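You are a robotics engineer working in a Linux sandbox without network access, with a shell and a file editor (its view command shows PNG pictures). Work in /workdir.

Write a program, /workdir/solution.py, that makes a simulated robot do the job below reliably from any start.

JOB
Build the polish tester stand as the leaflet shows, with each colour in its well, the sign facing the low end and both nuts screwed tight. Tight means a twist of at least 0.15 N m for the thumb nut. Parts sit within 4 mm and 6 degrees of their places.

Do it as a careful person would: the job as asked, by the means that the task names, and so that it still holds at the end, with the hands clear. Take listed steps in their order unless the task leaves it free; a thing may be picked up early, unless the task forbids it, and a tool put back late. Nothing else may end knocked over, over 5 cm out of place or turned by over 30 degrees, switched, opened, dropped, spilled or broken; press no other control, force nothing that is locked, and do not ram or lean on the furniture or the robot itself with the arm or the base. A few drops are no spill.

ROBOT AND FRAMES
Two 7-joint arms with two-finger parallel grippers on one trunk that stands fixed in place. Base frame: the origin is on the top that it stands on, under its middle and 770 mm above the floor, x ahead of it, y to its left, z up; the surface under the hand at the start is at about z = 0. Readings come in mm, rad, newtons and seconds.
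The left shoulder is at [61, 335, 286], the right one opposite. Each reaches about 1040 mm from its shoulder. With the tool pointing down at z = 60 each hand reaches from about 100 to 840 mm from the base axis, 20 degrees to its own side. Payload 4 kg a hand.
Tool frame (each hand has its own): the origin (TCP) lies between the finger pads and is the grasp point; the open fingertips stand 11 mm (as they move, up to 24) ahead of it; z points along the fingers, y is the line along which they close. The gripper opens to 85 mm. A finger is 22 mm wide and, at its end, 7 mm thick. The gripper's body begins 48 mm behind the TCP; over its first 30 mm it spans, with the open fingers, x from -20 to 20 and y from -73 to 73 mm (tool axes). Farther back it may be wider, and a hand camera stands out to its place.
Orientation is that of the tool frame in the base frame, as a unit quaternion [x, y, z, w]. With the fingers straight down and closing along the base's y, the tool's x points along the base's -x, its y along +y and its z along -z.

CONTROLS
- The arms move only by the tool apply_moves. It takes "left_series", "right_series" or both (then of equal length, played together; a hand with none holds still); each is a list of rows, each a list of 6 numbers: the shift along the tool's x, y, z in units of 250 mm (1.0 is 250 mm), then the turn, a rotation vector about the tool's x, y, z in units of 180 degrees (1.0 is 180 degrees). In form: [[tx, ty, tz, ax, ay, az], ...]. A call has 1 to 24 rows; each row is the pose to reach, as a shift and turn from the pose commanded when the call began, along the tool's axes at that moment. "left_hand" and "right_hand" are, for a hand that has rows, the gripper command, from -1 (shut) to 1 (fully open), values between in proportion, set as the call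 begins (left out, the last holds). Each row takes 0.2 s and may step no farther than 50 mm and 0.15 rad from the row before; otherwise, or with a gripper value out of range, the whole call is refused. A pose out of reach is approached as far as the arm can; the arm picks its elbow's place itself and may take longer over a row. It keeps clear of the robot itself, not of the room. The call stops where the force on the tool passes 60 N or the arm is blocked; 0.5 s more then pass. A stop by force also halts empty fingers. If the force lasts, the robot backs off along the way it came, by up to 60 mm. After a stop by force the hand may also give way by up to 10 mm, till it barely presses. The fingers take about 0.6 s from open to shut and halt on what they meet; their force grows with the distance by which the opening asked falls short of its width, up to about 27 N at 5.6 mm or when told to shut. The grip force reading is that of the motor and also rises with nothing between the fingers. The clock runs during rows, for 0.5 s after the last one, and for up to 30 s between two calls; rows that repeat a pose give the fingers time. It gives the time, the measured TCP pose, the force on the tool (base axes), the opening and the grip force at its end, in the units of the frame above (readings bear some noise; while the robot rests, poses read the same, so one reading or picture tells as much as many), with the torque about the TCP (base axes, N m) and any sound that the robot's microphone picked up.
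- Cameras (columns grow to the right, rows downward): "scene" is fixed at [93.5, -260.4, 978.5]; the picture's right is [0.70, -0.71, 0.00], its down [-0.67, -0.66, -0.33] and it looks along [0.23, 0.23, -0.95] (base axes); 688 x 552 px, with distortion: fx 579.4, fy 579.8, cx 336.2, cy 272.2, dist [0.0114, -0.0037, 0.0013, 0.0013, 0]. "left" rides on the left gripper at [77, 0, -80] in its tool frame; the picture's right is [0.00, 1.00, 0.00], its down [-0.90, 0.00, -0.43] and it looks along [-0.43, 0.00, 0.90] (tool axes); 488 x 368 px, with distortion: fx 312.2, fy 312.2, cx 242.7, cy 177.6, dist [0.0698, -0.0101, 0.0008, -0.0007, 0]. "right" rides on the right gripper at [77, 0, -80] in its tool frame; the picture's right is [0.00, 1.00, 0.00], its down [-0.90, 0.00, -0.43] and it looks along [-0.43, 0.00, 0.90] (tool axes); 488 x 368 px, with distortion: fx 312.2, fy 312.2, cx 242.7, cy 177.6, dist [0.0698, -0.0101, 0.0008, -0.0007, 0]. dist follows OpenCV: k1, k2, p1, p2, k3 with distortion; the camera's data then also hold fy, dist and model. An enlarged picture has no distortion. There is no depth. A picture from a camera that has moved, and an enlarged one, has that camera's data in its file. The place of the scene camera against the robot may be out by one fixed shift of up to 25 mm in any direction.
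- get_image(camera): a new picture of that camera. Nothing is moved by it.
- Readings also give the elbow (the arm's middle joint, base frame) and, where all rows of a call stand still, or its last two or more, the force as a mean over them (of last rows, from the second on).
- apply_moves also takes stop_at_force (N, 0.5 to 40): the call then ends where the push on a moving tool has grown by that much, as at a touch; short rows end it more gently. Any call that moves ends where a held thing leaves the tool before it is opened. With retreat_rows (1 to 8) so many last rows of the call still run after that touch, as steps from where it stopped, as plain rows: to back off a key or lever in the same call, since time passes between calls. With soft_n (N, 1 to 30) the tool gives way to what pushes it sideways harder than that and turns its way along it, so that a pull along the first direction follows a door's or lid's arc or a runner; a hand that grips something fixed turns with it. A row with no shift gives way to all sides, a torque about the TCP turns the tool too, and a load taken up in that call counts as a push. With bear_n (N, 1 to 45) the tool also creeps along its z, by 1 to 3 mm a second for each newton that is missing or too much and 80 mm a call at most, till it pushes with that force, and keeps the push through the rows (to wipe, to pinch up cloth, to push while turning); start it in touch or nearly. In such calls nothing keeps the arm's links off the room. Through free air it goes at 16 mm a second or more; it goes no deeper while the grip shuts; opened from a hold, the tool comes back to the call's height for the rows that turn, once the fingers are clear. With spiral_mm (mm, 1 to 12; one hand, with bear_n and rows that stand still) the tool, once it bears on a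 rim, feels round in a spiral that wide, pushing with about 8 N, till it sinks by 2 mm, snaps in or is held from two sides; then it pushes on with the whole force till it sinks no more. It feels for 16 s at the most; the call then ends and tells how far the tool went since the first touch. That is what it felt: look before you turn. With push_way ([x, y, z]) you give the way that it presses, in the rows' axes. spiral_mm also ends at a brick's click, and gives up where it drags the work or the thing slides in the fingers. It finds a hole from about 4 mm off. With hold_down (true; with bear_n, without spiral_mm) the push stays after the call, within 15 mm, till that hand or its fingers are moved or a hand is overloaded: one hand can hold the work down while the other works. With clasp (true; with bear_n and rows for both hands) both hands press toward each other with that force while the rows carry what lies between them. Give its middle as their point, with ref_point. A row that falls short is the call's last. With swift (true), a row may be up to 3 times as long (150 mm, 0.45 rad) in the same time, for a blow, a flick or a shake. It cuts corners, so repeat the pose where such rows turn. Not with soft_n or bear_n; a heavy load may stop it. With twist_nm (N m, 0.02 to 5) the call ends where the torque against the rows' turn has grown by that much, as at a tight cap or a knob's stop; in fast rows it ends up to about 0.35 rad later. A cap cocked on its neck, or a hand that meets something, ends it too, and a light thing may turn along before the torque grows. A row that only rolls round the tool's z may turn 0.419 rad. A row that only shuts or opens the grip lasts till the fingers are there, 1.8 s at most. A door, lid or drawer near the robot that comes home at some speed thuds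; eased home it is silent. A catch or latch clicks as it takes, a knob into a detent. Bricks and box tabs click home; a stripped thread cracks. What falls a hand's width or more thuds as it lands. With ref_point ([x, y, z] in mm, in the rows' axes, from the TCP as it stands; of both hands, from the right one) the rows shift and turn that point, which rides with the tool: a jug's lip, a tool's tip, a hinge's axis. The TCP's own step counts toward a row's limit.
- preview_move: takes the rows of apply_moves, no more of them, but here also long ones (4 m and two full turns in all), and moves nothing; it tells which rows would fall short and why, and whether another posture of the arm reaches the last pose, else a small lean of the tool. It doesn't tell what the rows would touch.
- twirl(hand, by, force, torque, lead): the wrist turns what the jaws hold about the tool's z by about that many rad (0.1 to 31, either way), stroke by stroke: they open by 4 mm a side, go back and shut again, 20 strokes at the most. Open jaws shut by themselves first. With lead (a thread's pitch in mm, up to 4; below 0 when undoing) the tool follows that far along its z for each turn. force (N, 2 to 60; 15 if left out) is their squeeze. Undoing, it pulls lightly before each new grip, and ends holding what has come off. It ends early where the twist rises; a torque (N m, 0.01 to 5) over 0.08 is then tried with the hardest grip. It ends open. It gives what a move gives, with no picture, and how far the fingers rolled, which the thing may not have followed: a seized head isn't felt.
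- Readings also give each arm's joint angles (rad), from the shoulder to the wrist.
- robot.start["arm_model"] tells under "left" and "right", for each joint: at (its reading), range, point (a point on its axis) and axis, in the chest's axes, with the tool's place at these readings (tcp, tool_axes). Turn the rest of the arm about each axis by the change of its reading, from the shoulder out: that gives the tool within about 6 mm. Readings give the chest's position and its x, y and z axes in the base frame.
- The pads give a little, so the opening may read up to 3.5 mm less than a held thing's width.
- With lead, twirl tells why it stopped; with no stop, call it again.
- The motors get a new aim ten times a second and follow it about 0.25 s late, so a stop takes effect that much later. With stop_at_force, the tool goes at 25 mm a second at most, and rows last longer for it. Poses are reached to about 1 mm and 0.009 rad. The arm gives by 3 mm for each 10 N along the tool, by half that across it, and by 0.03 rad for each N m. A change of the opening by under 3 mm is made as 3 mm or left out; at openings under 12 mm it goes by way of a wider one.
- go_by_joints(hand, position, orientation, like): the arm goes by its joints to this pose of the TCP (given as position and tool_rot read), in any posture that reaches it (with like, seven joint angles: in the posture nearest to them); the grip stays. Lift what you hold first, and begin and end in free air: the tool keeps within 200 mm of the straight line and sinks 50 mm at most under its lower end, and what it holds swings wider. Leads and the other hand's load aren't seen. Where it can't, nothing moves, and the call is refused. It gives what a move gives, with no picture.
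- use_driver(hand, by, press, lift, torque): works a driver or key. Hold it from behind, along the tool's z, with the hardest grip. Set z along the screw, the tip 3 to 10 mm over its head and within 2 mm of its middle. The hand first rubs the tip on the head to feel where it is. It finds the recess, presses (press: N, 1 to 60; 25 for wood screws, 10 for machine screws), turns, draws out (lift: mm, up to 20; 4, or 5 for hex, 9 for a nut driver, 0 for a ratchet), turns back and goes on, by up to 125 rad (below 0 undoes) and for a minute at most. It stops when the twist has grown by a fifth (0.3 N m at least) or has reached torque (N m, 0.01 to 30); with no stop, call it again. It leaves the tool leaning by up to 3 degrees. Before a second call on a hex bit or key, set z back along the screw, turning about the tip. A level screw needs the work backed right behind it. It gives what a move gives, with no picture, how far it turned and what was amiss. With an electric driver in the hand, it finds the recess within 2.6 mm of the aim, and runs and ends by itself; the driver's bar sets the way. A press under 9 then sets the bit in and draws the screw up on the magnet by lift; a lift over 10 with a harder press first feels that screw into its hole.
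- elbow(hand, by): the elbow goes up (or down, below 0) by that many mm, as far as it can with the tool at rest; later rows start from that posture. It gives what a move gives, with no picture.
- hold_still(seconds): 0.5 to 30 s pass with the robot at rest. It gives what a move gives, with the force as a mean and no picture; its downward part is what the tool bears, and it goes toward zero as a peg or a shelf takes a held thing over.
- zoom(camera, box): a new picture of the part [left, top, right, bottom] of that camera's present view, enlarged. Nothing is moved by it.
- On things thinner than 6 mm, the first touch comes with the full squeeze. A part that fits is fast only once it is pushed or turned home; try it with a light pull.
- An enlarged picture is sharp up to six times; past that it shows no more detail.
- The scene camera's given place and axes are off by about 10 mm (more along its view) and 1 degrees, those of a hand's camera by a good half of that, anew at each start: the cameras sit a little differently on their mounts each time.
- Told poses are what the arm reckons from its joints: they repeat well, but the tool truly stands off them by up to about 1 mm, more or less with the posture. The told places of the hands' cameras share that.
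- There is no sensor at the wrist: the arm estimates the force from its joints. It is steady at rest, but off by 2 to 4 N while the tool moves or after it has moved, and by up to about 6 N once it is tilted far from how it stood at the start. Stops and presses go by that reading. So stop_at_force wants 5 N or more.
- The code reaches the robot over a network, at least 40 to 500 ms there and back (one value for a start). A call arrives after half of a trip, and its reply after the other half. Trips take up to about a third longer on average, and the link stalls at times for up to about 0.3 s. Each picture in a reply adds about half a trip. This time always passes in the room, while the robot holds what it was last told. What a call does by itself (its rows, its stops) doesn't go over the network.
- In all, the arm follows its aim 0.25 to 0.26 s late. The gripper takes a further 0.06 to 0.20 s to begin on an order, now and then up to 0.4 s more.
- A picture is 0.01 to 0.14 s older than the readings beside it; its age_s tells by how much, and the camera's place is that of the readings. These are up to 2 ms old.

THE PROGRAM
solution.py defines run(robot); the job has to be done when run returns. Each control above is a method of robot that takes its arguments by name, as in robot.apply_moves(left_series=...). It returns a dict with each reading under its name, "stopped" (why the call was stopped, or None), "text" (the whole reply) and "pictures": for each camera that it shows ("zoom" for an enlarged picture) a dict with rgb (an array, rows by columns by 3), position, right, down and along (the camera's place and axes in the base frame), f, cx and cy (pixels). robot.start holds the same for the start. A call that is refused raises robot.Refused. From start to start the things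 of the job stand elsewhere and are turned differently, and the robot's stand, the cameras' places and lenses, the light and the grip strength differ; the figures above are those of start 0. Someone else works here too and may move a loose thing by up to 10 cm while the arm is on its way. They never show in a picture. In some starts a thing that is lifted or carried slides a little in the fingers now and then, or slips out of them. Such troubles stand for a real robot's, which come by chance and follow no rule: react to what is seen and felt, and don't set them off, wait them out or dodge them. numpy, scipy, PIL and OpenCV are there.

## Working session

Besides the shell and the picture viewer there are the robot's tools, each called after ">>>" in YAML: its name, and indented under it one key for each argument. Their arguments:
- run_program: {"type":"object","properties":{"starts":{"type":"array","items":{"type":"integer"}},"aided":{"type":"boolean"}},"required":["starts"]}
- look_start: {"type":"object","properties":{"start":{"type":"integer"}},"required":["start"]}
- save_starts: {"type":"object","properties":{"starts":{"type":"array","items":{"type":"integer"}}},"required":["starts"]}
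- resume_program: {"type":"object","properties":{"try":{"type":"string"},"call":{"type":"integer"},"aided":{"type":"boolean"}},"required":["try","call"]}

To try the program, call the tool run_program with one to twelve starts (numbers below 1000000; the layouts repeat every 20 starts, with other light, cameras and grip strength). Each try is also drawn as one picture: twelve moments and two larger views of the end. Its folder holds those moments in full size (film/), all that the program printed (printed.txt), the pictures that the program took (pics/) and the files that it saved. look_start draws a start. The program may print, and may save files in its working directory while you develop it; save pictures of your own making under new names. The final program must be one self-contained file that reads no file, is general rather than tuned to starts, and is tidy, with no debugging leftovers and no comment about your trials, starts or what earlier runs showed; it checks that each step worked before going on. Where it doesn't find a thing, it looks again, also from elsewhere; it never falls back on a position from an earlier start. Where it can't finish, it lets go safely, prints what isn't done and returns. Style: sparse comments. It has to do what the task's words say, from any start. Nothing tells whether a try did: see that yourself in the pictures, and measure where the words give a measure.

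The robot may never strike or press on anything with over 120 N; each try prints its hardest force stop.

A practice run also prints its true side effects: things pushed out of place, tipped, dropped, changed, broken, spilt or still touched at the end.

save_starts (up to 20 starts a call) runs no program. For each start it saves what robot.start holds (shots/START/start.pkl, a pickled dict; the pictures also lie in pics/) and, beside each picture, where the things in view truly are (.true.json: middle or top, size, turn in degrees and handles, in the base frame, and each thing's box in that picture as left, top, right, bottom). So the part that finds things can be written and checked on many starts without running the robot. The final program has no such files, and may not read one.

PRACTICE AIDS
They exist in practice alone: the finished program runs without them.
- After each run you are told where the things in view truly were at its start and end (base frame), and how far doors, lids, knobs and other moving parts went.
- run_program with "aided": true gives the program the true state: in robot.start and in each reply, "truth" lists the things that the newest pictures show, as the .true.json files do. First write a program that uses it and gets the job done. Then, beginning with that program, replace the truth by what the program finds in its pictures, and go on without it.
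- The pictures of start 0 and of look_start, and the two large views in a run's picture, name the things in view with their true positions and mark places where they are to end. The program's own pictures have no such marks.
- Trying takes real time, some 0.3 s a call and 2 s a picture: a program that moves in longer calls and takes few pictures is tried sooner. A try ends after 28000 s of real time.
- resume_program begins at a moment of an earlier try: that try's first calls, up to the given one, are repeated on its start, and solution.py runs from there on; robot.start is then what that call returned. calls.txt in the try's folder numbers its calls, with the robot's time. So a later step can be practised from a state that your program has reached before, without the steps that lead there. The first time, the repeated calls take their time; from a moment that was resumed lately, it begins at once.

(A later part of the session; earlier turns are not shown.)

```bash
cd /workdir; sed -n 520,1010p solution.py
```

```text
# ---------------------------------------------------------------- finding things by their colours

# Each colour as it looks beside wood of colour WOOD: two shades that it ranges between, and how far it strays from them.
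WOOD = (195, 150, 98)
PALETTE = {"wood": ((200, 160, 111), (170, 124, 76), 0.028), "board": ((206, 187, 152), (137, 112, 84), 0.028),
           "white": ((232, 230, 225), (180, 171, 157), 0.028),
           "brown": ((150, 98, 66), (108, 65, 38), 0.036), "pink": ((224, 194, 195), (134, 94, 97), 0.023),
           "black": ((92, 93, 95), (22, 18, 15), 0.055), "gold": ((156, 105, 29), (125, 74, 9), 0.055),
           "red": ((135, 58, 47), (151, 26, 26), 0.064), "orange": ((190, 104, 58), (183, 76, 22), 0.05),
           "yellow": ((172, 143, 62), (178, 140, 25), 0.055), "green": ((80, 100, 62), (60, 115, 63), 0.075),
           "blue": ((70, 80, 100), (48, 76, 130), 0.057), "purple": ((104, 74, 100), (88, 50, 110), 0.065)}


def tone(rgb):
    """Brightness and two colour ratios."""
    return np.log(np.asarray(rgb, np.float32) + 10) @ np.array([[0.1, 1, 0], [0.1, -1, 1], [0.1, 0, -1]], np.float32)


def wood_tone(view, guess, steady):
    """The tone of the table's wood in a picture. With steady, only its brightness may differ from the guess."""
    F = tone(cv2.blur(view.rgb, (3, 3))[::4, ::4]).reshape(-1, 3)
    for width in (0.08, 0.08) if steady else (0.2, 0.12, 0.08):
        like = F[(np.linalg.norm((F - guess)[:, 1:], axis=1) < width) & (np.abs(F[:, 0] - guess[0]) < 0.15)]
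        if len(like) > 300:
            guess = np.r_[np.median(like[:, 0]), guess[1:]] if steady else np.median(like, 0)
    return guess


def colour_odds(rgb, wood):
    """For each colour of the palette, the chance that these pixels show it."""
    F = tone(rgb) - np.float32(wood) + tone(WOOD)
    odds = {}
    for name, (a, b, stray) in PALETTE.items():
        D, along = F - tone(a), tone(b) - tone(a)
        length = float(np.linalg.norm(along))
        t = D @ (along / length)
        far = np.einsum("...k,...k", D, D) - t * t + (t - np.clip(t, 0, length)) ** 2
        odds[name] = 1 / np.square(np.square(1 + far / (5 * stray ** 2))) / (stray ** 2 * (length + 2.5 * stray))
    odds["black"] += 3 * np.clip((tone((55, 55, 55))[0] - F[..., 0]) / 0.1, 0, 1)
    total = sum(odds.values()) + 0.3
    return {name: p / total for name, p in odds.items()}


def odds_of(view):
    if view.odds is None:
        view.odds = colour_odds(cv2.GaussianBlur(view.rgb, (0, 0), 0.7), view.wood)
    return view.odds


def clear_of(view, bodies):
    """A picture that is 0 where these bodies or the arms stand and 1 elsewhere."""
    mask = np.ones(view.rgb.shape[:2], np.uint8)
    for body in [*bodies, *view.blinds]:
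        for corners in body.shape.silhouette():
            P = carry(body.T, corners)
            if view.pixel(P).max() * view.f > 20:
                cv2.fillConvexPoly(mask, cv2.convexHull(np.rint(np.clip(view.project(P), -1e5, 1e5)).astype(np.int32)), 0)
    return cv2.erode(mask, np.ones((3, 3), np.uint8)).astype(np.float32)


class Evidence:
    """The chance of each colour on level planes over a part of the table, from several views, known bodies left out."""

    def __init__(self, views, lo, hi, cell, known):
        self.views, self.lo, self.cell = views, np.asarray(lo, float), cell
        self.size = tuple(np.ceil((np.asarray(hi) - lo) / cell).astype(int) + 1)
        self.masks = [clear_of(v, known) for v in views]
        self.pictures, self.levels = {}, {}

    def warped(self, pictures, z):
        total = np.zeros(self.size[::-1], np.float32)
        for view, picture in zip(self.views, pictures):
            K = np.array([[view.f, 0, view.centre[0]], [0, view.f, view.centre[1]], [0, 0, 1]])
            H = K @ inv(view.T)[:3] @ np.array([[self.cell, 0, self.lo[0]], [0, self.cell, self.lo[1]], [0, 0, z], [0, 0, 1]])
            total += cv2.warpPerspective(picture, H, self.size, flags=cv2.INTER_LINEAR | cv2.WARP_INVERSE_MAP)
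        return total

    def level(self, colour, z):
        z = round(z / 5) * 5
        if colour not in self.pictures:
            self.pictures[colour] = [odds_of(v)[colour] * m for v, m in zip(self.views, self.masks)]
        if z not in self.levels:
            self.levels[z] = self.warped(self.masks, z) + 0.15
        if (colour, z) not in self.levels:
            self.levels[colour, z] = (self.warped(self.pictures[colour], z) + 0.03) / self.levels[z]
        return self.levels[colour, z]


def border(points, offset, count=32):
    """Level points spread along the outline of some points, so far outside it."""
    corners = cv2.convexHull(points[:, :2].astype(np.float32))[:, 0]
    rim = np.concatenate([np.linspace(a, b, 2 + int(np.linalg.norm(b - a)))[:-1] + offset * unit((b - a)[::-1] * (1, -1))
                          for a, b in zip(corners, np.roll(corners, -1, 0))])
    return np.c_[rim[np.linspace(0, len(rim), count, endpoint=False).astype(int)], np.zeros(count)]


def patches_of(body):
    """The colours that a body shows, each with points where it does."""
    shape, P = body.shape, body.shape.skin
    if shape in PLATES:
        P = border(shape.edges[:, 0], -8, 48) + shape.boxes[0, 1, 2] * UP
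    patches = [(body.colour, P)]
    if shape is BOTTLE:
        patches = [(body.colour, P[P[:, 2] < 34]), ("white", P[P[:, 2] > 42])]
    return [(colour, carry(body.T, P)) for colour, P in patches]


def pattern(bodies):
    """The bodies' coloured patches, then a ring of points round the first body where its colour should have ended."""
    first, edge = bodies[0], bodies[0].shape.edges[:, 0]
    if first.shape in PLATES:
        around = carry(first.T, border(edge, 8, 48) + first.shape.boxes[0, 1, 2] * UP)
    else:
        around = border(carry(first.T, edge), 7) + (first.heights[0] + 6) * UP
    return [patch for b in bodies for patch in patches_of(b)] + [(first.colour, around)]


def search(views, bodies, headings, lo, hi, known=(), cell=4.0, count=2):
    """The likeliest places between lo and hi for a group of bodies that is given at the origin, as (score, motion)."""
    patches = pattern(bodies)
    pad = int(max(np.linalg.norm(P[:, :2], axis=1).max() for _, P in patches) / cell) + 2
    evidence = Evidence(views, np.asarray(lo) - pad * cell, np.asarray(hi) + pad * cell, cell, known)
    layers = [[evidence.level(colour, z) for z in P[:, 2]] for colour, P in patches]
    nx, ny = np.array(evidence.size) - 2 * pad
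    best, facing = np.full((ny, nx), -1, np.float32), np.zeros((ny, nx))
    for a in headings:
        means = np.zeros((len(patches), ny, nx), np.float32)
        for mean, (_, P), levels in zip(means, patches, layers):
            for (i, j), level in zip(np.rint(carry(rz(a), P)[:, :2] / cell).astype(int) + pad, levels):
                cv2.scaleAdd(level[j:j + ny, i:i + nx], 1 / len(P), mean, mean)
        score = means[:-1].prod(0) ** (1 / (len(means) - 1)) * (1 - 0.8 * means[-1])
        facing[score > best] = a
        best = np.maximum(best, score)
    found, r = [], int(max(22, bodies[0].shape.radius / 2) / cell)
    for _ in range(count):
        j, i = np.unravel_index(best.argmax(), best.shape)
        found.append((float(best[j, i]), at(lo[0] + i * cell, lo[1] + j * cell) @ rz(facing[j, i])))
        best[max(j - r, 0):j + r + 1, max(i - r, 0):i + r + 1] = -1
    return found


def headings_for(shape, rest):
    level = abs(rest[2, 2]) > 0.99
    if shape in ROUND and level:
        return [0.0]
    return np.arange(0, np.pi if level and shape in (BASE, TRAY, BRACE, SIGN) else 2 * np.pi, min(0.25, 7 / shape.radius))


def presence(view, body, others):
    """How much of its colour a body shows where it is thought to be. None if too little of it is in view."""
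    colour, P = patches_of(body)[0]
    seen = view.sees(P, others, border=8)
    return float(sample(odds_of(view)[colour], view.project(P[seen])).mean()) if seen.mean() > 0.45 else None


def guess_poses(views, part, known, near, count=4):
    """Poses, of any turn, in which a part fills the space near a point where the pictures show its colour and no known body does."""
    cell, shape, rng = 4.0, part.shape, np.random.default_rng(0)
    lo, size = np.r_[near[:2] - 180, -2 * cell], np.array([91, 91, 56])
    P = lo + cell * np.indices(size).reshape(3, -1).T
    solid = P[:, 2] < -1
    for body in known:
        close = np.linalg.norm(P - body.middle, axis=1) < body.shape.radius
        solid[close] |= body.shape.distance(carry(inv(body.T), P[close])) < -1.5
    patches, spaces = patches_of(Body(shape, UPRIGHT, part.colour)), []
    seen = [view.sees(P, [b for b in known if b.colour]) for view in views]
    for colour, _ in patches:
        votes = np.zeros(len(P), np.float32)
        for view, shown in zip(views, seen):
            vote = (np.minimum(2 * odds_of(view)[colour], 1) - 0.5) * clear_of(view, [b for b in known if b.colour == colour])
            votes[shown] += sample(vote, view.project(P[shown]))
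        spaces.append(np.where(solid, -len(views), votes).reshape(size))
    points = [np.r_[Q, rim] for (_, Q), rim in zip(patches, rims_of(shape))]

    def score(R, p):
        cells = [np.clip(np.rint((Q @ R.transpose(0, 2, 1) + p[:, None] - lo) / cell), 0, size - 1).astype(int) for Q in points]
        return sum(space[c[..., 0], c[..., 1], c[..., 2]].mean(1) * weight for space, c, weight in zip(spaces, cells, (1, 0.5)))

    likely = np.maximum(uniform_filter(spaces[0], 2).ravel(), 1e-3).astype(float) ** 4
    R = Rotation.random(40000, rng).as_matrix()
    p = rng.choice(P, len(R), p=likely / likely.sum()) - np.einsum("nij,nj->ni", R, rng.choice(points[0], len(R)))
    for spread, keep in zip(np.geomspace(12, 1.5, 14), np.geomspace(600, 150, 14).astype(int)):
        best = np.argsort(-score(R, p))[:keep]
        R, p = R[best, None], p[best, None]
        jitter = rng.normal(size=(2, keep, 30, 3)) * (np.arange(30) > 0)[:, None] * spread
        turned = turn(jitter[0].reshape(-1, 3) / shape.radius).reshape(keep, 30, 3, 3) @ R
        p = p + (R - turned) @ shape.middle + jitter[1] / 2
        pick = score(turned.reshape(-1, 3, 3), p.reshape(-1, 3)).reshape(keep, 30).argmax(1)
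        R, p = turned[np.arange(keep), pick], p[np.arange(keep), pick]
    poses = []
    for k in np.argsort(-score(R, p)):
        T = pose(p[k], R[k])
        if len(poses) < count and all(np.dot(apart(other, nearest_twin(shape, T, other)), (1, shape.radius)) > 14 for other in poses):
            poses.append(T)
    return poses


def rims_of(shape):
    """Points just inside a shape's edges, for each of its patches."""
    E = shape.edges[::1 + len(shape.edges) // 70]
    P = E[:, 0] - 1.2 * (E[:, 2] + E[:, 3])
    return [P[P[:, 2] < 34], P[P[:, 2] > 42]] if shape is BOTTLE else [P]


def sheet(view, T, us, vs):
    """The picture's colours on a grid in the plane z = 0 of a frame, a row for each v."""
    P = carry(T, np.stack([*np.meshgrid(us, vs), np.zeros((len(vs), len(us)))], -1))
    return sample(view.rgb.astype(np.float32), view.project(P)), P


def gold_strip(view, T):
    """How much yellower the middle of the base's -y edge is than the rest of that edge."""
    us = np.arange(-76, 77, 2.0)
    rgb, P = sheet(view, T @ at(z=FLOOR_Z - 1), us, np.arange(-86, -78, 0.5))
    seen = view.sees(P[8], [])
    yellow = np.log((rgb[..., 1] + 10) / (rgb[..., 2] + 10))
    middle, ends = seen & (abs(us) < 41), seen & (abs(us) > 50)
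    if middle.sum() < 20 or ends.sum() < 8:
        return 0.0
    return float((np.median(yellow[:, middle], 1) - np.median(yellow[:, ends], 1)).max())


def has_plain_top(view, nut):
    """Whether the picture shows an even face, with no hole or flank, where the nut's top should be."""
    us = np.arange(-7, 7.1, 0.5)
    rgb, _ = sheet(view, nut.T @ at(z=NUT.hi[2]), us, us)
    slope = np.hypot(*np.gradient(cv2.GaussianBlur(np.log(rgb[..., 0] + rgb[..., 1] + 40), (0, 0), 1), 0.5))
    return np.percentile(slope[np.hypot(*np.meshgrid(us, us)) < 7], 90) < 0.2


def lettering(view, T):
    """How much the middle of the sign's -y face stands out from its margins."""
    us = np.arange(-35, 35.1, 0.5)
    rgb, _ = sheet(view, T @ at(y=-4) @ rx(QUARTER), us, np.arange(15, 46, 0.5))
    warm = rgb[..., 0] + rgb[..., 1] - 1.5 * rgb[..., 2]
    return float(np.percentile(warm[:, abs(us) < 17], 88) - np.percentile(warm[:, abs(us) > 25], 70))


# ---------------------------------------------------------------- what stands where

COLOURS = (("red", "orange", "yellow"), ("green", "blue", "purple"))     # front and back row, left to right from the gold strip
TABLE_LO, TABLE_HI, CELL = np.array([40.0, -640.0]), np.array([700.0, 620.0]), 10.0


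def sight_base(view, like):
    """The base as one picture alone shows it near a pose, or None."""
    near = like[:2, 3]
    _, T = search([view], [Body(BASE, UPRIGHT, "brown")], heading(like) + rad(np.arange(-12, 13, 2.0)), near - 45, near + 45, count=1)[0]
    base = Body(BASE, T)
    toward = pose(base.middle, turn(swing_to(UP, unit(view.T[:3, 3] - base.middle))))
    snap([view], [base], toward, lattice((14, 1.4), (14, 1.4), (32, 4), yaw=(3, 1.5)))
    snap([view], [base], toward, lattice((3, 0.75), (3, 0.75), (9, 3), yaw=(2, 0.5)))
    fit([view], [base], [Freedom([base], base.T, 10, 2)], reaches=(2, 1))
    snap([view], [base], base.T, lattice((12, 0.6), (12, 0.6)))
    fit([view], [base], [Freedom([base], base.T, 10, 2)], reaches=(2, 1, 0.5))
    share, count = agreement([view], base)
    return base if share > 0.5 and count > 300 else None


def tipped(part, tilts):
    """Poses of a round part about its middle, tilted in each of these ways toward all sides."""
    return [part.frame @ rz(a) @ tilt @ at(*-part.shape.middle) for tilt in tilts
            for a in np.linspace(0, 2 * np.pi, 1 + round(17 * tilt[0, 2]), endpoint=False)]


class Scene:
    def __init__(self):
        self.base = Body(BASE, None, "brown", "base")
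        self.leaflet = Body(LEAFLET, None, "white", "leaflet")
        self.boards = [Body(shape, None, "board", "board") for shape in BOARDS]
        self.parts = [Body(TRAY, None, "pink", "tray") for _ in range(2)] + [Body(SIGN, None, "black", "sign")]
        self.parts += [Body(BOTTLE, None, c, c + " tester") for row in COLOURS for c in row]
        self.parts += [Body(SIDE, None, "white", "side") for _ in range(2)] + [Body(BRACE, None, "white", "brace")]
        self.parts += [Body(NUT, None, "gold", "nut") for _ in range(2)]
        self.stand, self.racks, self.bare = [self.base], [], None
        self.order = self.read_leaflet()

    def read_leaflet(self):
        """Gives each part its slot and the bodies that take it. Returns the parts in the order of the leaflet's steps."""
        sides, trays, testers = self.of(SIDE), self.of(TRAY), {p.colour: p for p in self.of(BOTTLE)}
        both = [(side, np.array([x, 0, 0])) for side, x in zip(sides, (-SPAN, SPAN))]
        steps = [(side, at(p[0], 0, FLOOR_Z), []) for side, p in both]
        steps += [(self.of(BRACE)[0], at(0, NOTCH_Y, FLOOR_Z + NOTCH_Z - 8.2), both)]
        steps += [(tray, at(0, y, FLOOR_Z + z), both) for tray, y, z in zip(trays, PEG_Y, STEP_Z)]
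        steps += [(testers[colour], at(x, y, FLOOR_Z + z + WELL_Z), [(tray, np.zeros(3))])
                  for row, tray, y, z in zip(COLOURS, trays, PEG_Y, STEP_Z) for colour, x in zip(row, WELLS)]
        steps += [(self.of(SIGN)[0], at(0, POST_Y, FLOOR_Z + POST_Z), both)]
        steps += [(nut, at(p[0], POST_Y, FLOOR_Z + POST_Z + 8), [(side, np.zeros(3))]) for nut, (side, p) in zip(self.of(NUT), both)]
        for part, slot, mates in steps:
            part.slot, part.mates = slot, mates
        return [step[0] for step in steps]

    def todo(self):
        return [part for part in self.order if part not in self.stand]

    @property
    def centre(self):
        """The middle of the space that the stand takes."""
        return np.r_[(300, 0) if self.base.T is None else self.base.T[:2, 3], 105]

    def of(self, shape):
        return [p for p in self.parts if p.shape is shape]

    def known(self, *but):
        """The things above board height whose places are known."""
        return [b for b in [self.base, self.leaflet, *self.parts] if b.T is not None and b not in but]

    def fixtures(self):
        """What the hands must keep away from at any height: the robot's posts and whatever borders the work place."""
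        out = [Body(MAST, UPRIGHT), Body(SHOULDER_POST, at(60, 330)), Body(SHOULDER_POST, at(60, -330))]
        y = self.centre[1] + np.array([-365, 365])
        if all(b.T is not None for b in self.boards):
            y = np.concatenate([b.points[:, 1] for b in self.boards])
        out += [Body(CLUTTER, at(y=y.max())), Body(CLUTTER, at(y=y.min()) @ rz(np.pi))]
        out += [Body(SHELF, at(y=y.max() + 600)), Body(SHELF, at(y=y.min() - 485))]
        if self.leaflet.T is not None:
            top = place(self.leaflet.T, (0, 320, 0))
            out += [self.leaflet, Body(WALL, at(top[0] + 10, top[1]) @ rz(-QUARTER))]
        return out

    def obstacles(self, *but):
        return self.known(self.leaflet, *but) + self.racks + [b for b in self.boards if b.T is not None] + self.fixtures()

    def ground(self, p):
        """The height of the top under point p."""
        on_board = any(b.T is not None and b.shape.distance(place(inv(b.T), [p[0], p[1], 4])) < 3 for b in self.boards)
        return BOARD_Z if on_board else 0.0

    def is_resting(self, body):
        """Whether a body lies flat on the table or a board, in one of its usual ways."""
        usual = any(abs(abs(body.T[2, :3]) @ abs(rest[2, :3]) - 1) < (0.02 if body.shape is SIDE else 0.004) for rest in RESTS[body.shape])
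        return usual and body.heights[0] < BOARD_Z + 4

    # ---- loose things

    def settle(self, body, views, others):
        """Fits a body that lies about where it is thought to. Returns how well its edges agree."""
        level, slack = body.T[2, 2] > 0.95 and self.is_resting(body), 6 + body.shape.radius / 6
        if body.shape is SIDE and level:
            snap(views, [body], body.T, lattice((7, 1), (7, 1.4), pitch=(10, 1), yaw=(2, 2)), others)
            freedom = body.T, (4, 4, 0.7), (0.5, 3, 3)
        else:
            spin = (0, 1) if abs(body.T[2, 2]) > 0.95 and body.shape in ROUND else (min(12, 450 / body.shape.radius), 70 / body.shape.radius)
            snap(views, [body], body.frame, lattice((slack, 1), (slack, 1), yaw=spin), others)
            freedom = body.frame, (4, 4, 0.7 if level else 2.5), (1.5, 1.5, 4) if level else 5
        fit(views, [body], [Freedom([body], *freedom)], others, (2, 1, 0.5))
        if body.shape not in ROUND:
            snap(views, [body], body.T, lattice(**{"y" if body.shape is SIDE else "x": (slack, 0.4)}), others)
            fit(views, [body], [Freedom([body], body.frame, 0.5, 0.3)], others, (1, 0.5))
        share, count = agreement(views, body, others)
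        return share * count / (count + 10)

    def locate(self, body, views, lo=TABLE_LO, hi=TABLE_HI):
        """Looks for a body between lo and hi and sets its pose if it is there."""
        shape, found, sure = body.shape, [], 0.33
        others = self.known(body, self.leaflet)
        hiding = self.known(body) if body.colour == "white" else [b for b in others if b is not self.base]
        for k, rest in enumerate([UPRIGHT] if shape is NUT else RESTS[shape]):
            T = resting(shape, rest)
            trial = Body(shape, at(z=BOARD_Z / 2) @ T, body.colour)
            found += [(score * (0.85 if k else 1), motion @ T)
                      for score, motion in search(views, [trial], headings_for(shape, T), lo, hi, hiding, count=3)]
        found = sorted((f for f in found if self.is_possible(place(f[1], shape.middle))), key=lambda f: -f[0])
        for score, T in found[:5]:
            if score > max(0.7 * found[0][0], 0.15):
                trial = Body(shape, at(z=self.ground(place(T, shape.middle))) @ T)
                if shape in (TRAY, SIGN, BRACE):
                    snap(views, [trial], trial.T, lattice((50, 1.5), (5, 1.2), (5, 1.2) if abs(T[2, 2]) < 0.5 else (0, 1)), others)
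                merit = np.sqrt(score * self.settle(trial, views, others))
                if merit > sure:
                    body.T, sure = trial.T, merit

    def is_possible(self, p):
        """Whether a loose thing can have its middle at p: not behind the leaflet, nor inside the base or a fixture."""
        if self.leaflet.T is not None:
            x, _, z = place(inv(self.leaflet.T), p)
            if z < 5 and abs(x) < 260:
                return False
        return all(b.gap_to([p]) > 0 for b in [self.base, *self.fixtures()])

    def rediscover(self, part, views, near):
        """Finds a part that may lie in any way near a point, on or against other things, from pictures taken all round it."""
        others, part.T, sure = self.known(part, self.leaflet), None, 0.42
        self.locate(part, views, near[:2] - 150, near[:2] + 150)
        poses = [] if part.T is None else [part.T]
        part.T = None
        if np.linalg.norm((self.seat(part)[:3, 3] - near)[:2]) < 120:
            poses.append(self.seat(part))
        for T in poses + guess_poses(views, part, self.known(part) + self.racks, near):
            trial = Body(part.shape, T, part.colour)
            for reach in (8, 3):
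                snap(views, [trial], trial.frame, lattice(*[(reach, reach / 6)] * 3), others)
                fit(views, [trial], [Freedom([trial], trial.frame, 4, 6)], others, (reach / 2, reach / 3, 1, 0.7))
            shown = [presence(view, trial, others) for view in views]
            merit = likeness(views, trial, others, 0.8) * min(1, 0.5 + 2 * np.mean([p for p in shown if p is not None] or [0]))
            if merit > sure and self.is_possible(trial.middle):
                part.T, sure = trial.T, merit + 0.03

    def study(self, part, views):
        """Tries the ways in which a part may rest where it was seen. The last picture is a close one. Returns how well it agrees."""
        shape, others, eye = part.shape, self.known(part, self.leaflet), views[0].T[:3, 3]
        if shape is not NUT and not self.is_resting(part):
            fit(views, [part], [Freedom([part], part.frame, 2, 2)], others, (2.5, 1.5, 0.8, 0.5))
            return agreement(views[-1:], part, others, 0.8)[0]
        trials = []
        for T in tipped(part, RESTS[NUT]) if shape is NUT else [part.T]:
            trial = Body(shape, T)
            for level in (0, BOARD_Z):
                ray = part.middle - eye
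                height = trial.middle[2] - trial.heights[0] + level
                shifted = Body(shape, at(*(eye + ray * (height - eye[2]) / ray[2] - trial.middle)) @ T)
                odd = level != self.ground(shifted.middle)
                trials.append((self.settle(shifted, views, others) * (0.85 if odd else 1), shifted))
        if shape is NUT and max(t[0] for t in trials) < 0.6:
            leaning = [Body(NUT, T) for T in tipped(part, map(ry, np.linspace(0, np.pi, 11)))]
            trials += [(0.9 * self.settle(trial, views, others), trial) for trial in leaning]
        best = max(trials, key=lambda t: t[0])[1]
        fit(views[-1:], [best], [Freedom([best], best.frame, (2, 2, 0.2), (0.3, 0.3, 2))], others, (1.5, 0.8, 0.5))
        part.T = best.T
        return agreement(views[-1:], best, others)[0]

    def refit(self, part, views, frame, way):
        """Fits a part that may have slid, mostly one way, and turned in the x-z plane of a frame. Returns how well its edges agree."""
        others, best, found = self.known(part, self.leaflet), 0, part.T
        slope, step = way @ frame[:3, :3] * (1, 0, 1), min(2.0, 50 / part.shape.radius)
        pitches = (0, -10, 10, -20, 20) if part.shape in ROUND else (0, -5, 5, -10, 10, -16, 16, -24, 24)
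        starts = sorted(((far, pitch) for far in (0, 13, 26) for pitch in pitches), key=lambda start: start[0] / 2.5 + abs(start[1]))
        in_view = agreement(views, part, others)[1]
        for k, (far, pitch) in enumerate([(0, 0)] + starts):
            trial = Body(part.shape, moved(frame, [*far * slope, 0, rad(pitch), 0]) @ part.T)
            if k:
                snap(views, [trial], frame, lattice(x=(16, 1), z=(9, 1), pitch=(5, step)), others)
                snap(views, [trial], frame, lattice(x=(3, 0.5), z=(3, 0.5), pitch=(3, step / 2)), others)
            fit(views, [trial], [Freedom([trial], frame, (2, 0.7, 2), (0.5, 1.5, 0.5))], others, (1.5, 1, 0.6, 0.5))
            slide = place(trial.T @ inv(part.T), frame[:3, 3]) - frame[:3, 3]
            doubt = 0.03 * (k > 0) + 0.002 * abs(pitch) + 0.003 * np.linalg.norm(slide) + 0.004 * max(0, -slide @ way)
            share = likeness(views, trial, others) - doubt - 0.5 * max(0, 0.85 - agreement(views, trial, others)[1] / in_view)
            if share > max(best, 0.3):
                best, found = share, trial.T
            if k and best > (0.66 if k < 8 else 0.56):
                break
        part.T = found
        return best

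    def locate_group(self, members, views, headings, lo=TABLE_LO, hi=TABLE_HI):
        """Looks for bodies that stand in a fixed way to each other, given as (body, pose in the group). Tells if they were found."""
        others, sure = self.known(*(b for b, _ in members)), 0.25
        group = [Body(b.shape, T, b.colour) for b, T in members]
        for score, motion in search(views, group, headings, lo, hi, others, 5.0, 3):
            trial = [Body(b.shape, motion @ b.T) for b in group]
            snap(views, trial, trial[0].frame, lattice((14, 1.4), (14, 1.4), yaw=(3, 0.75)), others)
            fit(views, trial, [Freedom(trial, trial[0].frame, (4, 4, 0.7), (0.2, 0.2, 3))], others, (2, 1))
            merit = np.sqrt(max(score, 0) * np.mean([agreement(views, b, others + trial, 1.0)[0] for b in trial]))
            if merit > sure:
                sure = merit
                for (body, _), found in zip(members, trial):
                    body.T = found.T
        return sure > 0.25

    def find_all(self, views):
        """Finds whatever has no place yet."""
        if self.leaflet.T is None:
            self.locate_group([(self.leaflet, resting(LEAFLET, rx(rad(55))))], views, rad(np.arange(-120, -59, 2.0)), (500, -400), (850, 400))
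        for board, shape, places in zip(self.boards, (BRACE, SIDE), ([(0, 34)], [(40, 40), (95, 40)])):
            racked = [(part, at(*xy, BOARD_Z)) for part, xy in zip(self.of(shape), places)]
            if board.T is None and self.locate_group([(board, UPRIGHT), *racked], views, rad(np.arange(0, 360, 4.0))):
                self.racks += [Body(RACKS[shape], board.T @ T) for _, T in racked]
        for part in self.parts:
            if part.T is None:
                self.locate(part, views)

    def update(self, view, held=None):
        """Looks again for each loose part in view that isn't where it was."""
        for part in self.parts:
            if part.T is not None and part not in (held, *self.stand):
                shown = presence(view, part, self.known(part, self.leaflet))
                if shown is not None and shown < 0.12:
                    part.forget()
        for part in self.parts:
            if part.T is None and part.last is not None:
                self.locate(part, [view], part.last[:2] - 140, part.last[:2] + 140)

    def map_table(self, views):
        """Notes how far each cell of the table is from anything that the pictures don't show as bare wood."""
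        evidence = Evidence(views, TABLE_LO, TABLE_HI, CELL, self.known())
        bare = evidence.level("wood", 0) + evidence.level("board", 0) > 0.6
        self.bare = CELL * cv2.distanceTransform(np.pad(bare.astype(np.uint8), 1), cv2.DIST_L2, 3)[1:-1, 1:-1]

    def spots_for(self, part):
        """Poses in which a part could be left on a free piece of a board or of the table, the best first."""
```

```bash
cd /workdir; sed -n 1010,1420p solution.py
```

```text
        """Poses in which a part could be left on a free piece of a board or of the table, the best first."""
        P = np.dstack([TABLE_LO + CELL * np.indices(self.bare.shape)[::-1].transpose(1, 2, 0), 0 * self.bare])
        gaps = lambda bodies, z: np.min([b.shape.distance(carry(inv(b.T), P + z * UP)) for b in bodies if b.T is not None] + [0 * self.bare + 70], 0)
        things, off_board = self.known(part) + self.racks + self.fixtures(), gaps(self.boards, BOARD_Z / 2)
        room, spots = np.minimum(gaps(things, 14), gaps(things, 45)), []
        levels = {BOARD_Z: np.where(off_board < -3, room, 0), 0.0: np.min([room, off_board + 15, self.bare - 10], 0)}
        for rest in STANCES[part.shape]:
            turns = [0] if part.shape in ROUND and rest is UPRIGHT else rad(np.arange(0, 360, 30))
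            for T in [rz(a) @ resting(part.shape, rest) for a in turns]:
                outline = cv2.convexHull(np.rint(carry(T, part.shape.edges[:, 0])[:, :2] / CELL + 12).astype(np.int32))
                footprint = cv2.fillConvexPoly(np.zeros((25, 25), np.uint8), outline, 1)
                fits = np.array([cv2.erode(level.astype(np.float32), footprint, borderValue=0) for level in levels.values()])
                merit = np.where(fits.max(0) > 20, fits.max(0) - 0.08 * np.linalg.norm(P - self.base.middle, axis=2), -np.inf)
                for _ in range(3 if len(turns) > 1 else 7):
                    cell = np.unravel_index(merit.argmax(), merit.shape)
                    if np.isfinite(merit[cell]):
                        spots.append((merit[cell] + 100 * (rest is UPRIGHT), at(*P[cell][:2], list(levels)[fits[:, cell[0], cell[1]].argmax()]) @ T))
                    merit[np.linalg.norm(P - P[cell], axis=2) < 130] = -np.inf
        return [T for _, T in sorted(spots, key=lambda spot: -spot[0])]

    # ---- the stand

    def set_stand(self):
        """Sets the base level on the table and each fitted part in its slot."""
        T = at(*self.base.T[:2, 3]) @ rz(heading(self.base.T))
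        for body in self.stand:
            body.T = T @ body.slot

    def fit_stand(self, views, slack):
        """Fits the stand, each part of it with a little play. Returns how well the edges agree, or None if few are in view."""
        others = self.known(self.leaflet, *self.stand)
        self.set_stand()
        snap(views, self.stand, self.base.frame, lattice((slack, slack / 10), (slack, slack / 10), yaw=(slack / 3, slack / 12)), others)
        play = [Freedom([b], b.T, (0.4, 0.4, 0.15), (0.1, 0.5 if b.shape is SIDE else 0.1, 0.2)) for b in self.stand[1:]]
        fit(views, self.stand, [Freedom(self.stand, self.base.frame, (3, 3, 0.8), (0.15, 0.15, 1.5)), *play], others, (2, 1, 0.6, 0.5))
        return self.stand_agreement(views, 80)

    def stand_agreement(self, views, least):
        shares, counts = np.array([agreement(views, b, self.known(self.leaflet)) for b in self.stand]).T
        return shares @ counts / counts.sum() if counts.sum() > least else None

    def line_up(self, view):
        """Corrects the pose of a far camera by how the stand lies in its picture. Tells if the picture is fit for use."""
        others, trial = self.known(self.leaflet, *self.stand), [Body(b.shape, b.T) for b in self.stand]
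        toward = pose(self.base.middle + 60 * UP, view.T[:3, :3])
        snap([view], trial, toward, lattice((9, 0.6), (9, 0.6)), others)
        view.T = self.base.T @ inv(trial[0].T) @ view.T
        fit([view], self.stand, [Freedom([view], toward, 2, 0.15)], others, (1.5, 1, 0.7))
        return (self.stand_agreement([view], 15) or 0) > 0.35

    def follow_stand(self, view):
        """Finds the stand again in a wide picture, also if it has been moved. Tells if that worked."""
        before = self.base.T
        for _ in range(2):
            shown = self.fit_stand([view], 9.0)
            colour = presence(view, self.base, self.known(self.leaflet, *self.stand))
            if shown is not None and shown > (0.42 if colour is None or colour > 0.2 else 0.6):
                return True
            near, headings = before[:2, 3], heading(before) + rad(np.arange(-60, 61, 3.0))
            self.locate_group([(b, b.slot) for b in self.stand], [view], headings, near - 140, near + 140)
        self.base.T = before
        self.set_stand()
        return False

    def seat(self, part):
        """Where a part belongs, going by the bodies that take it."""
        T = self.base.T @ part.slot
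        offsets = [place(inv(T) @ mate.T @ inv(mate.slot) @ part.slot, p) - p for mate, p in part.mates if mate in self.stand]
        if not offsets:
            return T
        swing = (offsets[-1][1] - offsets[0][1]) / (2 * SPAN)
        return T @ at(*np.mean(offsets, 0)[:2]) @ rz(swing)

    def is_home(self, part):
        """Whether a part sits in its place. A nut may still be high on its stud; once turned, it would lift the stand with it."""
        if part.T is None:
            return False
        D = np.abs(part.points - carry(nearest_twin(part.shape, self.seat(part), part.T), part.shape.edges[:, 0])).max(0)
        return all(D < (40 if part.strokes else (3.5, 3.5, 9 if part.shape is NUT else 3.5)))

    def is_loose(self, part):
        return part.T is not None and part not in self.stand and not self.is_home(part)

    def is_in_the_way(self, part):
        """Whether a part lies loose on the stand."""
        return self.is_loose(part) and (np.abs(carry(inv(self.base.T), part.points)[:, :2]) < (95, 78)).all(1).any()

    def is_pinned(self, part):
        """Whether a part fitted later holds this one down."""
        return any(b.gap_to(part.points + 4 * UP) < -1 for b in self.order[self.order.index(part) + 1:] if self.is_home(b))

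    def neighbour(self, part):
        """The loose part nearest to one, if it is close enough to keep a hand from it."""
        gaps = {p: p.gap_to(part.points) for p in self.parts if p is not part and self.is_loose(p)}
        return min((p for p in gaps if gaps[p] < 50), key=gaps.get, default=None)

    def verify(self, part, views):
        """Counts a part to the stand if the pictures show it in its place. If they don't, it is loose or lost. Tells which."""
        seat = part.T = self.seat(part)
        others, seated = self.known(part, self.leaflet), Body(part.shape, seat)
        fit(views, [seated], [Freedom([seated], seated.frame, 0.4, 0.15)], others, (1.5, 1, 0.6, 0.5))
        share = self.refit(part, views, part.frame @ pose(R=seat[:3, :3]) @ rz(QUARTER * (part.shape is SIDE)), UP)
        if likeness(views, seated, others) > share - 0.06:
            part.T = seated.T
        shown = [p for p in (presence(view, part, others) for view in views) if p is not None]
        coloured = max(shown or [1]) > 0.1 or (share > 0.6 and (part.shape is not BOTTLE or part in self.stand))
        fitted = share > 0.35 and coloured and self.is_home(part) and part.T[2, 3] < seat[2, 3] + 3
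        self.stand = [b for b in self.stand if b is not part] + [part] * bool(fitted)
        if fitted:
            part.T = seat
        elif share < 0.5 or not coloured:
            part.forget()
        return fitted


# ---------------------------------------------------------------- the arms

class Setback(Exception):
    """A step failed in a way that another attempt may mend."""


class Slip(Setback):
    def __init__(self, part):
        super().__init__("it slipped out of the fingers")
        self.part = part


@lru_cache
def hand_balls(gap, shut):
    """Balls (x, y, z, radius) that cover the hand: its fingers open to gap, reaching as far as they do at width shut."""
    g, tip, own = gap / 2, fingertip(shut), fingertip(gap)
    joint, knuckle = np.array([g + 25.5, own - 51]), np.array([np.interp(gap, [0, 40, 85], [55, 61, 62]), np.interp(gap, [0, 85], [-63, -87])])
    finger = [(x, g + 3.5, tip - 3.5 - d, 3.5) for x in (-7.5, 0, 7.5) for d in (0, 7, 15, 24, 33)]
    finger += [(x, g + 10, own - d, 5) for x in (-4, 4) for d in (14, 22, 30, 37)]
    finger += [(x, g + y, own - d, 6.5) for x in (-8, 8) for y, d in ((9, 44), (17, 45))]
    finger += [(x, *p, 8) for x in (-7, 7) for p in np.linspace(joint, knuckle, 4)]
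    finger += [(x, *p, 6) for x in (-14, 14) for p in np.linspace((g + 8, own - 46), (13, -72), 3)]
    body = [(0, y, -68, 20) for y in (-16, 0, 16)] + [(0, y, -92, 25) for y in (-22, 22)] + [(-46, y, z, 19) for y in (-6, 6) for z in (-88, -104)]
    body += [(77, 0, -84, 21), (55, 0, -95, 12), (0, 0, -120, 42), (55, -25, -170, 32), (55, 25, -170, 32)]
    body += [(0, 0, z, 48) for z in (-160, -200, -240, -280, -315)]
    return np.array(finger + [(x, -y, z, r) for x, y, z, r in finger] + body, float)


def paced(poses, step, swing):
    """Rows along a path, none longer than step (mm) or swing (rad), easing in and out."""
    u = np.r_[0, np.cumsum([max(d / step, w / swing) for d, w in map(apart, poses, poses[1:])])]
    weights = np.r_[0.5, np.ones(int(np.ceil(u[-1] - 1))), 0.5] if u[-1] > 0.5 else np.ones(1)
    at_rows = np.interp(np.cumsum(weights) / weights.sum() * u[-1], u + 1e-9 * np.arange(len(u)), np.arange(len(u)))
    return [between(poses[k], poses[k + 1], s - k) for s in at_rows for k in [min(int(s), len(u) - 2)]]


class Arm:
    def __init__(self, robot, hand):
        self.robot, self.hand, self.side = robot, hand, 1 if hand == "left" else -1
        model = robot.start["arm_model"][hand]
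        P = np.array(model["point"], float)
        self.shoulder = np.r_[P[0, :2], P[1, 2]] + robot.start["chest position"]
        self.upper, self.fore, self.tool = (np.linalg.norm(b - a) for a, b in ((P[1], P[3]), (P[3], P[5]), (P[5], model["tcp"])))
        self.signs = np.array([-self.side, 1, self.side, 1, self.side, 1, self.side])
        self.other = self.held = self.grasp = self.leg = None
        self.watching, self.axis, self.balked = False, None, False
        self.note(robot.start)
        picture = robot.start["pictures"][hand]
        self.camera = inv(self.T) @ camera_pose(picture)
        self.lens = picture["f"], np.array([picture["cx"], picture["cy"]]), np.array(picture["rgb"].shape[1::-1])
        self.mount, self.wood = np.eye(4), None

    def note(self, reply):
        read = lambda name: np.array(reply[self.hand + "_" + name], float)
        self.T = pose(read("position"), Rotation.from_quat(read("tool_rot")).as_matrix())
        self.joints, self.gap = read("joint angles") * self.signs, float(read("finger_gap"))
        self.force, self.torque, self.elbow = read("ft_force"), read("torque"), read("elbow")
        self.aim = self.T
        self.carry_along()
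        return reply

    def carry_along(self):
        if self.held:
            self.held.T = self.T @ self.grasp

    # ---- kinematics, with the elbow up

    def solve(self, T):
        """Joint angles for a pose or a stack of them, and how far (rad) they are from the nearest limit."""
        w = T[..., :3, 3] - self.tool * T[..., :3, 2] - self.shoulder
        a1, r = np.arctan2(w[..., 1], w[..., 0]), np.hypot(w[..., 0], w[..., 1])
        a4 = np.arccos(np.clip((r ** 2 + w[..., 2] ** 2 - self.upper ** 2 - self.fore ** 2) / (2 * self.upper * self.fore), -1, 1))
        a2 = np.arctan2(r, w[..., 2]) - np.arctan2(self.fore * np.sin(a4), self.upper + self.fore * np.cos(a4))
        c, s, C, S = np.cos(a1), np.sin(a1), np.cos(a2 + a4), np.sin(a2 + a4)
        forearm = np.stack([c * C, s * C, -S, -s, c, 0 * c, c * S, s * S, C], -1).reshape(*a1.shape, 3, 3)
        R = forearm @ T[..., :3, :3]
        a5, a6, a7 = np.arctan2(R[..., 1, 2], R[..., 0, 2]), np.arccos(np.clip(R[..., 2, 2], -1, 1)), np.arctan2(-R[..., 2, 1], R[..., 2, 0])
        slack = np.min([2.1 - abs(a1), 2.1 - abs(a2), 2.49 - a4, a4 - 0.3, 2.4 - abs(a5),
                        2.0 - a6, a6 - 0.25, 2.92 - abs(a7), r / 500 - 0.28], 0)
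        return np.stack([a1, a2, 0 * a1, a4, a5, a6, a7], -1), slack

    def forward(self, a):
        return (at(*self.shoulder) @ rz(a[0]) @ ry(a[1]) @ at(z=self.upper) @ ry(a[3]) @ at(z=self.fore)
                @ rz(a[4]) @ ry(a[5]) @ rz(a[6] + np.pi) @ at(z=self.tool))

    def limb(self, poses):
        """Points along the forearm and the upper arm, from the wrist up, for a stack of poses."""
        a = self.solve(poses)[0]
        elbow = self.shoulder + self.upper * np.c_[np.cos(a[:, 0]) * np.sin(a[:, 1]), np.sin(a[:, 0]) * np.sin(a[:, 1]), np.cos(a[:, 1])]
        wrist = poses[:, :3, 3] - self.tool * poses[:, :3, 2]
        return np.concatenate([np.linspace(wrist, elbow, 6, axis=1), np.linspace(elbow, self.shoulder + 0 * elbow, 6, axis=1)[:, 1:4]], 1)

    def links(self, T=None):
        """The post, the upper arm, the forearm and the hand as bodies, where they are or at a pose."""
        T, elbow = (self.T, self.elbow) if T is None else (T, self.limb(T[None])[0, 5])
        ends = (self.shoulder, elbow), (elbow, place(T, (0, 0, -self.tool)))
        limbs = [Body(LINK, pose(a, turn(swing_to(UP, unit(b - a))))) for a, b in ends]
        return [Body(SHOULDER_POST, at(*self.shoulder[:2])), *limbs, Body(HAND, T)]

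    @property
    def housing(self):
        """The shoulder joint, which stands out to both sides of the arm."""
        return Body(SHOULDER, at(*self.shoulder) @ rz(self.joints[0]) @ rx(QUARTER))

    def balls(self, poses):
        """Centres and radii of balls that cover the arm, the hand and its load at some poses."""
        poses, B = np.array(poses), np.array([(0, 0, -25, 65), (15, 0, -100, 90), (20, 0, -175, 75), (0, 0, -245, 55)], float)
        if self.held:
            B = np.r_[B, [[*place(self.grasp, self.held.shape.middle), self.held.shape.radius]]]
        a = self.solve(poses)[0][:, 0]
        hubs = self.shoulder + np.c_[-np.sin(a), np.cos(a), 0 * a][:, None] * [[40], [-40]]
        P = np.concatenate([carry(poses, B[:, :3]), self.limb(poses), hubs], 1)
        return P.reshape(-1, 3), np.tile(np.r_[B[:, 3], np.full(9, 55), 20, 20], len(poses))

    def spacing(self, poses, others=None):
        """How far the arm, at any of these poses, keeps from the other one, where that is or at any of those."""
        (P, r), (Q, s) = self.balls(poses), self.other.balls([self.other.T] if others is None else others)
        return (np.linalg.norm(P[:, None] - Q, axis=-1) - r[:, None] - s).min()

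    def lowest(self, T):
        """The height of the lowest point of the hand and what it holds, at a pose or a stack of them."""
        B = hand_balls(60.0, 0.0)
        if self.held:
            B = np.r_[B, np.pad(carry(self.grasp, self.held.shape.edges[::3, 0]), ((0, 0), (0, 1)))]
        return (T[..., 2, :3] @ B[:, :3].T - B[:, 3]).min(-1) + T[..., 2, 3]

    def sweep(self, A, B):
        """A path between two poses on which every joint turns evenly and the height changes evenly."""
        a, b = self.solve(A)[0], self.solve(B)[0]
        if A is self.T or abs(a[6]) > 2.6:
            a[6] = self.joints[6] + wrap(a[6] - self.joints[6])
        s = np.linspace(0, 1, 4 + int(max(4 * np.abs(b - a).max(), apart(A, B)[0] / 45)))
        path = [self.forward(a + (b - a) * t) for t in s]
        for T, t in zip(path, s):
            T[2, 3] = max(T[2, 3] - 40, A[2, 3] * (1 - t) + B[2, 3] * t)
        return [A, *path[1:-1], B]

    # ---- moving

    def play(self, rows, gap=None, **options):
        """Runs through poses. Rows count from the robot's last aim, which is kept track of. Returns why it stopped early, if it did."""
        for k in range(0, len(rows), 24):
            steps, last = [inv(self.aim) @ T for T in rows[k:k + 24]], rows[k:k + 24][-1]
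            call = {self.hand + "_series": [np.r_[D[:3, 3] / 250, turn_of(D) / np.pi].tolist() for D in steps]}
            if gap is not None and k == 0:
                call[self.hand + "_hand"] = float(np.clip(gap / 42.6 - 1, -1, 1))
            reply = self.note(self.robot.apply_moves(**call, **options))
            if self.held and (self.gap < self.leg.width - 5 or "left the tool" in (reply["stopped"] or "")):
                part, self.held = self.held, None
                part.forget()
                self.grip(max(self.gap, opening(self.leg.width)))
                raise Slip(part)
            self.balked |= "would meet" in reply["text"]
            distance, angle = apart(self.T, last)
            if reply["stopped"] or distance > 7 or angle > 0.06:
                return reply["stopped"] or "it fell short"
            if "out of reach" not in reply["text"]:
                self.aim = last
        return None

    def go(self, *legs, gap=None, brisk=False):
        """Moves along paths one after another; a path is a pose or a list of poses."""
        pace, rows = (70, 0.25) if brisk and not self.held else (44, 0.135), [self.aim]
        for leg in legs:
            path = [rows[-1], *(leg if isinstance(leg, list) else [leg])]
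            if len(rows) == 1 or np.dot(apart(path[0], path[-1]), (1, 100)) > 0.5:
                rows += paced(path, *pace)
        why = self.play(rows[1:] + rows[-1:], gap, **({"swift": True} if pace[0] > 50 else {}))
        if why:
            reached = np.argmin([np.dot(apart(self.T, row), (1, 200)) for row in rows])
            self.play(paced([self.aim, *rows[max(reached - 2, 0):max(reached, 1)][::-1]], 44, 0.135))
            raise Setback(f"the {self.hand} arm stopped: {why}")
        self.aim = between(self.aim, self.T, 0.3)

    def feel(self, T, force=7.0, step=5.0):
        """Moves straight to a pose unless something is in the way. Returns whether something was."""
        n = int(np.clip(np.ceil(max(np.divide(apart(self.aim, T), (step, 0.05)))), 1, 24))
        return bool(self.play([between(self.aim, T, (k + 1) / n) for k in range(n)], stop_at_force=force))

    def grip(self, gap):
        self.play([self.aim], gap)

    def wiggle(self, sweeps):
        """Bears lightly on what the load has met and slides it to and fro by each of the sweeps, till it sinks. Tells if it did."""
        height, down = self.T[2, 3], at(z=-2.5) @ self.aim
        for sweep in sweeps:
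            self.play([at(*sweep * k / 3) @ down for k in (0, 1, 2, 3, 3, 2, 1, 0, -1, -2, -3, -3, -2, -1, 0, 1, 0)])
            if self.T[2, 3] < height - 1.4:
                return True
        return False

    def roll(self, T, gap):
        """Opens the fingers, then rolls the tool about its axis to a pose."""
        angle = turn_of(inv(self.aim) @ T)[2]
        rows = [self.aim @ rz(a) for a in np.r_[0, 0, np.linspace(0, angle, 2 + int(abs(angle) / 0.41))]]
        if self.play(rows + paced([rows[-1], T], 10, 0.1), gap):
            raise Setback("the fingers met something")

    def tighten(self, torque):
        """Gives what is between the fingers a short turn. Tells if it resisted with this torque."""
        return "torque asked" in (self.note(self.robot.twirl(hand=self.hand, by=0.8, force=25, torque=torque))["stopped"] or "")

    @property
    def sag(self):
        """How much lower the elbow is than it could be."""
        return self.shoulder[2] + self.upper * np.cos(self.solve(self.T)[0][1]) - self.elbow[2]

    @property
    def is_cramped(self):
        return self.sag > 45 or abs(self.joints[2]) > 1.0

    def straighten(self):
        """Brings the arm back to its plain posture with the elbow up. The tool ends where it is."""
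        if self.sag > 45:
            self.note(self.robot.elbow(hand=self.hand, by=round(self.sag)))
        if abs(self.joints[2]) > 0.6:
            with suppress(self.robot.Refused):
                self.note(self.robot.go_by_joints(hand=self.hand, position=self.T[:3, 3].tolist(), like=(self.solve(self.T)[0] * self.signs).tolist(),
                                                  orientation=Rotation.from_matrix(self.T[:3, :3]).as_quat().tolist()))

    # ---- looking

    def look(self, points=None, margin=12.0):
        """A picture of everything in view, or an enlarged one of some points with a margin (mm) round them."""
        f, centre, size = self.lens
        lo, hi = np.zeros(2), size.astype(float)
        if points is not None:
            Q = carry(inv(self.T @ self.camera @ self.mount), points)
            uv, pad = f * Q[:, :2] / np.maximum(Q[:, 2:], 20) + centre, f * margin / np.maximum(Q[:, 2:], 20)
            a, b = np.clip((uv - pad).min(0), 0, size), np.clip((uv + pad).max(0), 0, size)
            half = size / 2 * np.clip(((b - a) / size).max(), 0.2, 1)
            middle = np.clip((a + b) / 2, half, size - half)
            lo, hi = middle - half, middle + half
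        picture = self.robot.zoom(camera=self.hand, box=[int(round(v)) for v in (*lo, *hi)])["pictures"]["zoom"]
        self.T = camera_pose(picture) @ inv(self.camera)
        self.carry_along()
        fingers = [Body(finger_shape(round(arm.gap)), arm.T) for arm in (self, self.other)]
        view = View(picture, self.mount, fingers + self.links()[:2] + self.other.links())
        view.arm, view.wood = self, wood_tone(view, tone(WOOD) if self.wood is None else self.wood, self.wood is not None)
        if self.wood is None:
            self.wood = view.wood
        return view


# ---------------------------------------------------------------- choosing grips

BACK = 40.0          # the hand comes and goes along its fingers from this far
PLAY = 14.0          # the fingers open this much wider than what they take

# Where a part may be taken: a point between the pads, the closing axis, the width there,
# how far the fingertips may reach past the point (best first) and a price.
X, Y = np.eye(3)[:2]
HOLDS = {SIDE: [((0, POST_Y, 134), X, 10, [30, 23, 17], 0), ((0, 0, 54), X, 10, [8], 0.8),
                ((0, POST_Y, 90), Y, 24, [2, -2, -5], 1.5), ((0, POST_Y, 120), Y, 24, [2, -3.5], 2.0)],
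         BRACE: [((x, 0, 22), Y, 8, [13], abs(x) / 80) for x in (0, -16, 16)] + [((x, 0, 17.5), UP, 35, [1.5, -3], 1) for x in (-25, 25)],
         TRAY: [((x, 0, 7.5), Y, 44, [5, 2], abs(x) / 60) for x in (0, -22, 22)] + [((x, 0, 7.5), UP, 15, [0], 1) for x in (-22, 22)],
         SIGN: [((0, 0, 38), Y, 8, [14], 0), ((0, 0, 28), X, 80.4, [6, 3, -3], 1.5)],
         BOTTLE: [((0, 0, 58), Y, 18, [12, 5], 0), ((0, 0, 19), Y, 31, [10, 4], 0.7)],
         NUT: [((0, 0, 11), Y, 25.5, [4, 1, -2], 0)]}


def opening(width):
    return min(width + PLAY, 85.0)


@lru_cache
def grips_of(shape):
    """Tool poses in the part's frame, their widths and their prices."""
    grips = []
    for point, axis, width, depths, price in HOLDS[shape]:
        shut, wide = hand_balls(width + 1.6, width), hand_balls(opening(width), width)
        pad = np.array([(x - 10.5, width / 2 - 0.7, fingertip(width) - z - 0.5) for x in range(22) for z in range(36)])
        for rank, depth in enumerate(depths):
            for y in (axis, -axis):
                for a in rad(np.arange(-180, 180, 15)):
                    z = turn(y * a) @ (Y if axis is UP else -UP)
                    G = pose(point + z * (depth - fingertip(width)), np.c_[np.cross(y, z), y, z])
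                    free = all((shape.distance(carry(G @ at(z=-back), B[:, :3])) - B[:, 3]).min() > 0.3
                               for B, back in ((shut, 0), (wide, 0), (wide, 15)))
                    contact = np.sum(shape.distance(carry(G, pad)) < 0)
                    if free and contact > 8 + shape.radius / 3:
                        camera_behind = shape is SIDE and G[1, 0] > 0.5
                        grips.append((G, width, price + 0.25 * rank + 0.3 * abs(a) + 0.6 * camera_behind + max(0, 5 - contact / 9)))
    return tuple(np.array(column) for column in zip(*grips))


def clearance(P, radii, bodies):
    """How far balls at points P (..., 3) keep from the table and from the bodies."""
    radii = np.broadcast_to(radii, P.shape[:-1]).ravel()
    P = P.reshape(-1, 3)
    least = min((P[:, 2] - radii).min(), 60.0)
    for body in bodies:
        near = np.linalg.norm(P - body.middle, axis=1) - radii < body.shape.radius + least
        if near.any():
            least = min(least, (body.shape.distance(carry(inv(body.T), P[near])) - radii[near]).min())
    return least
```

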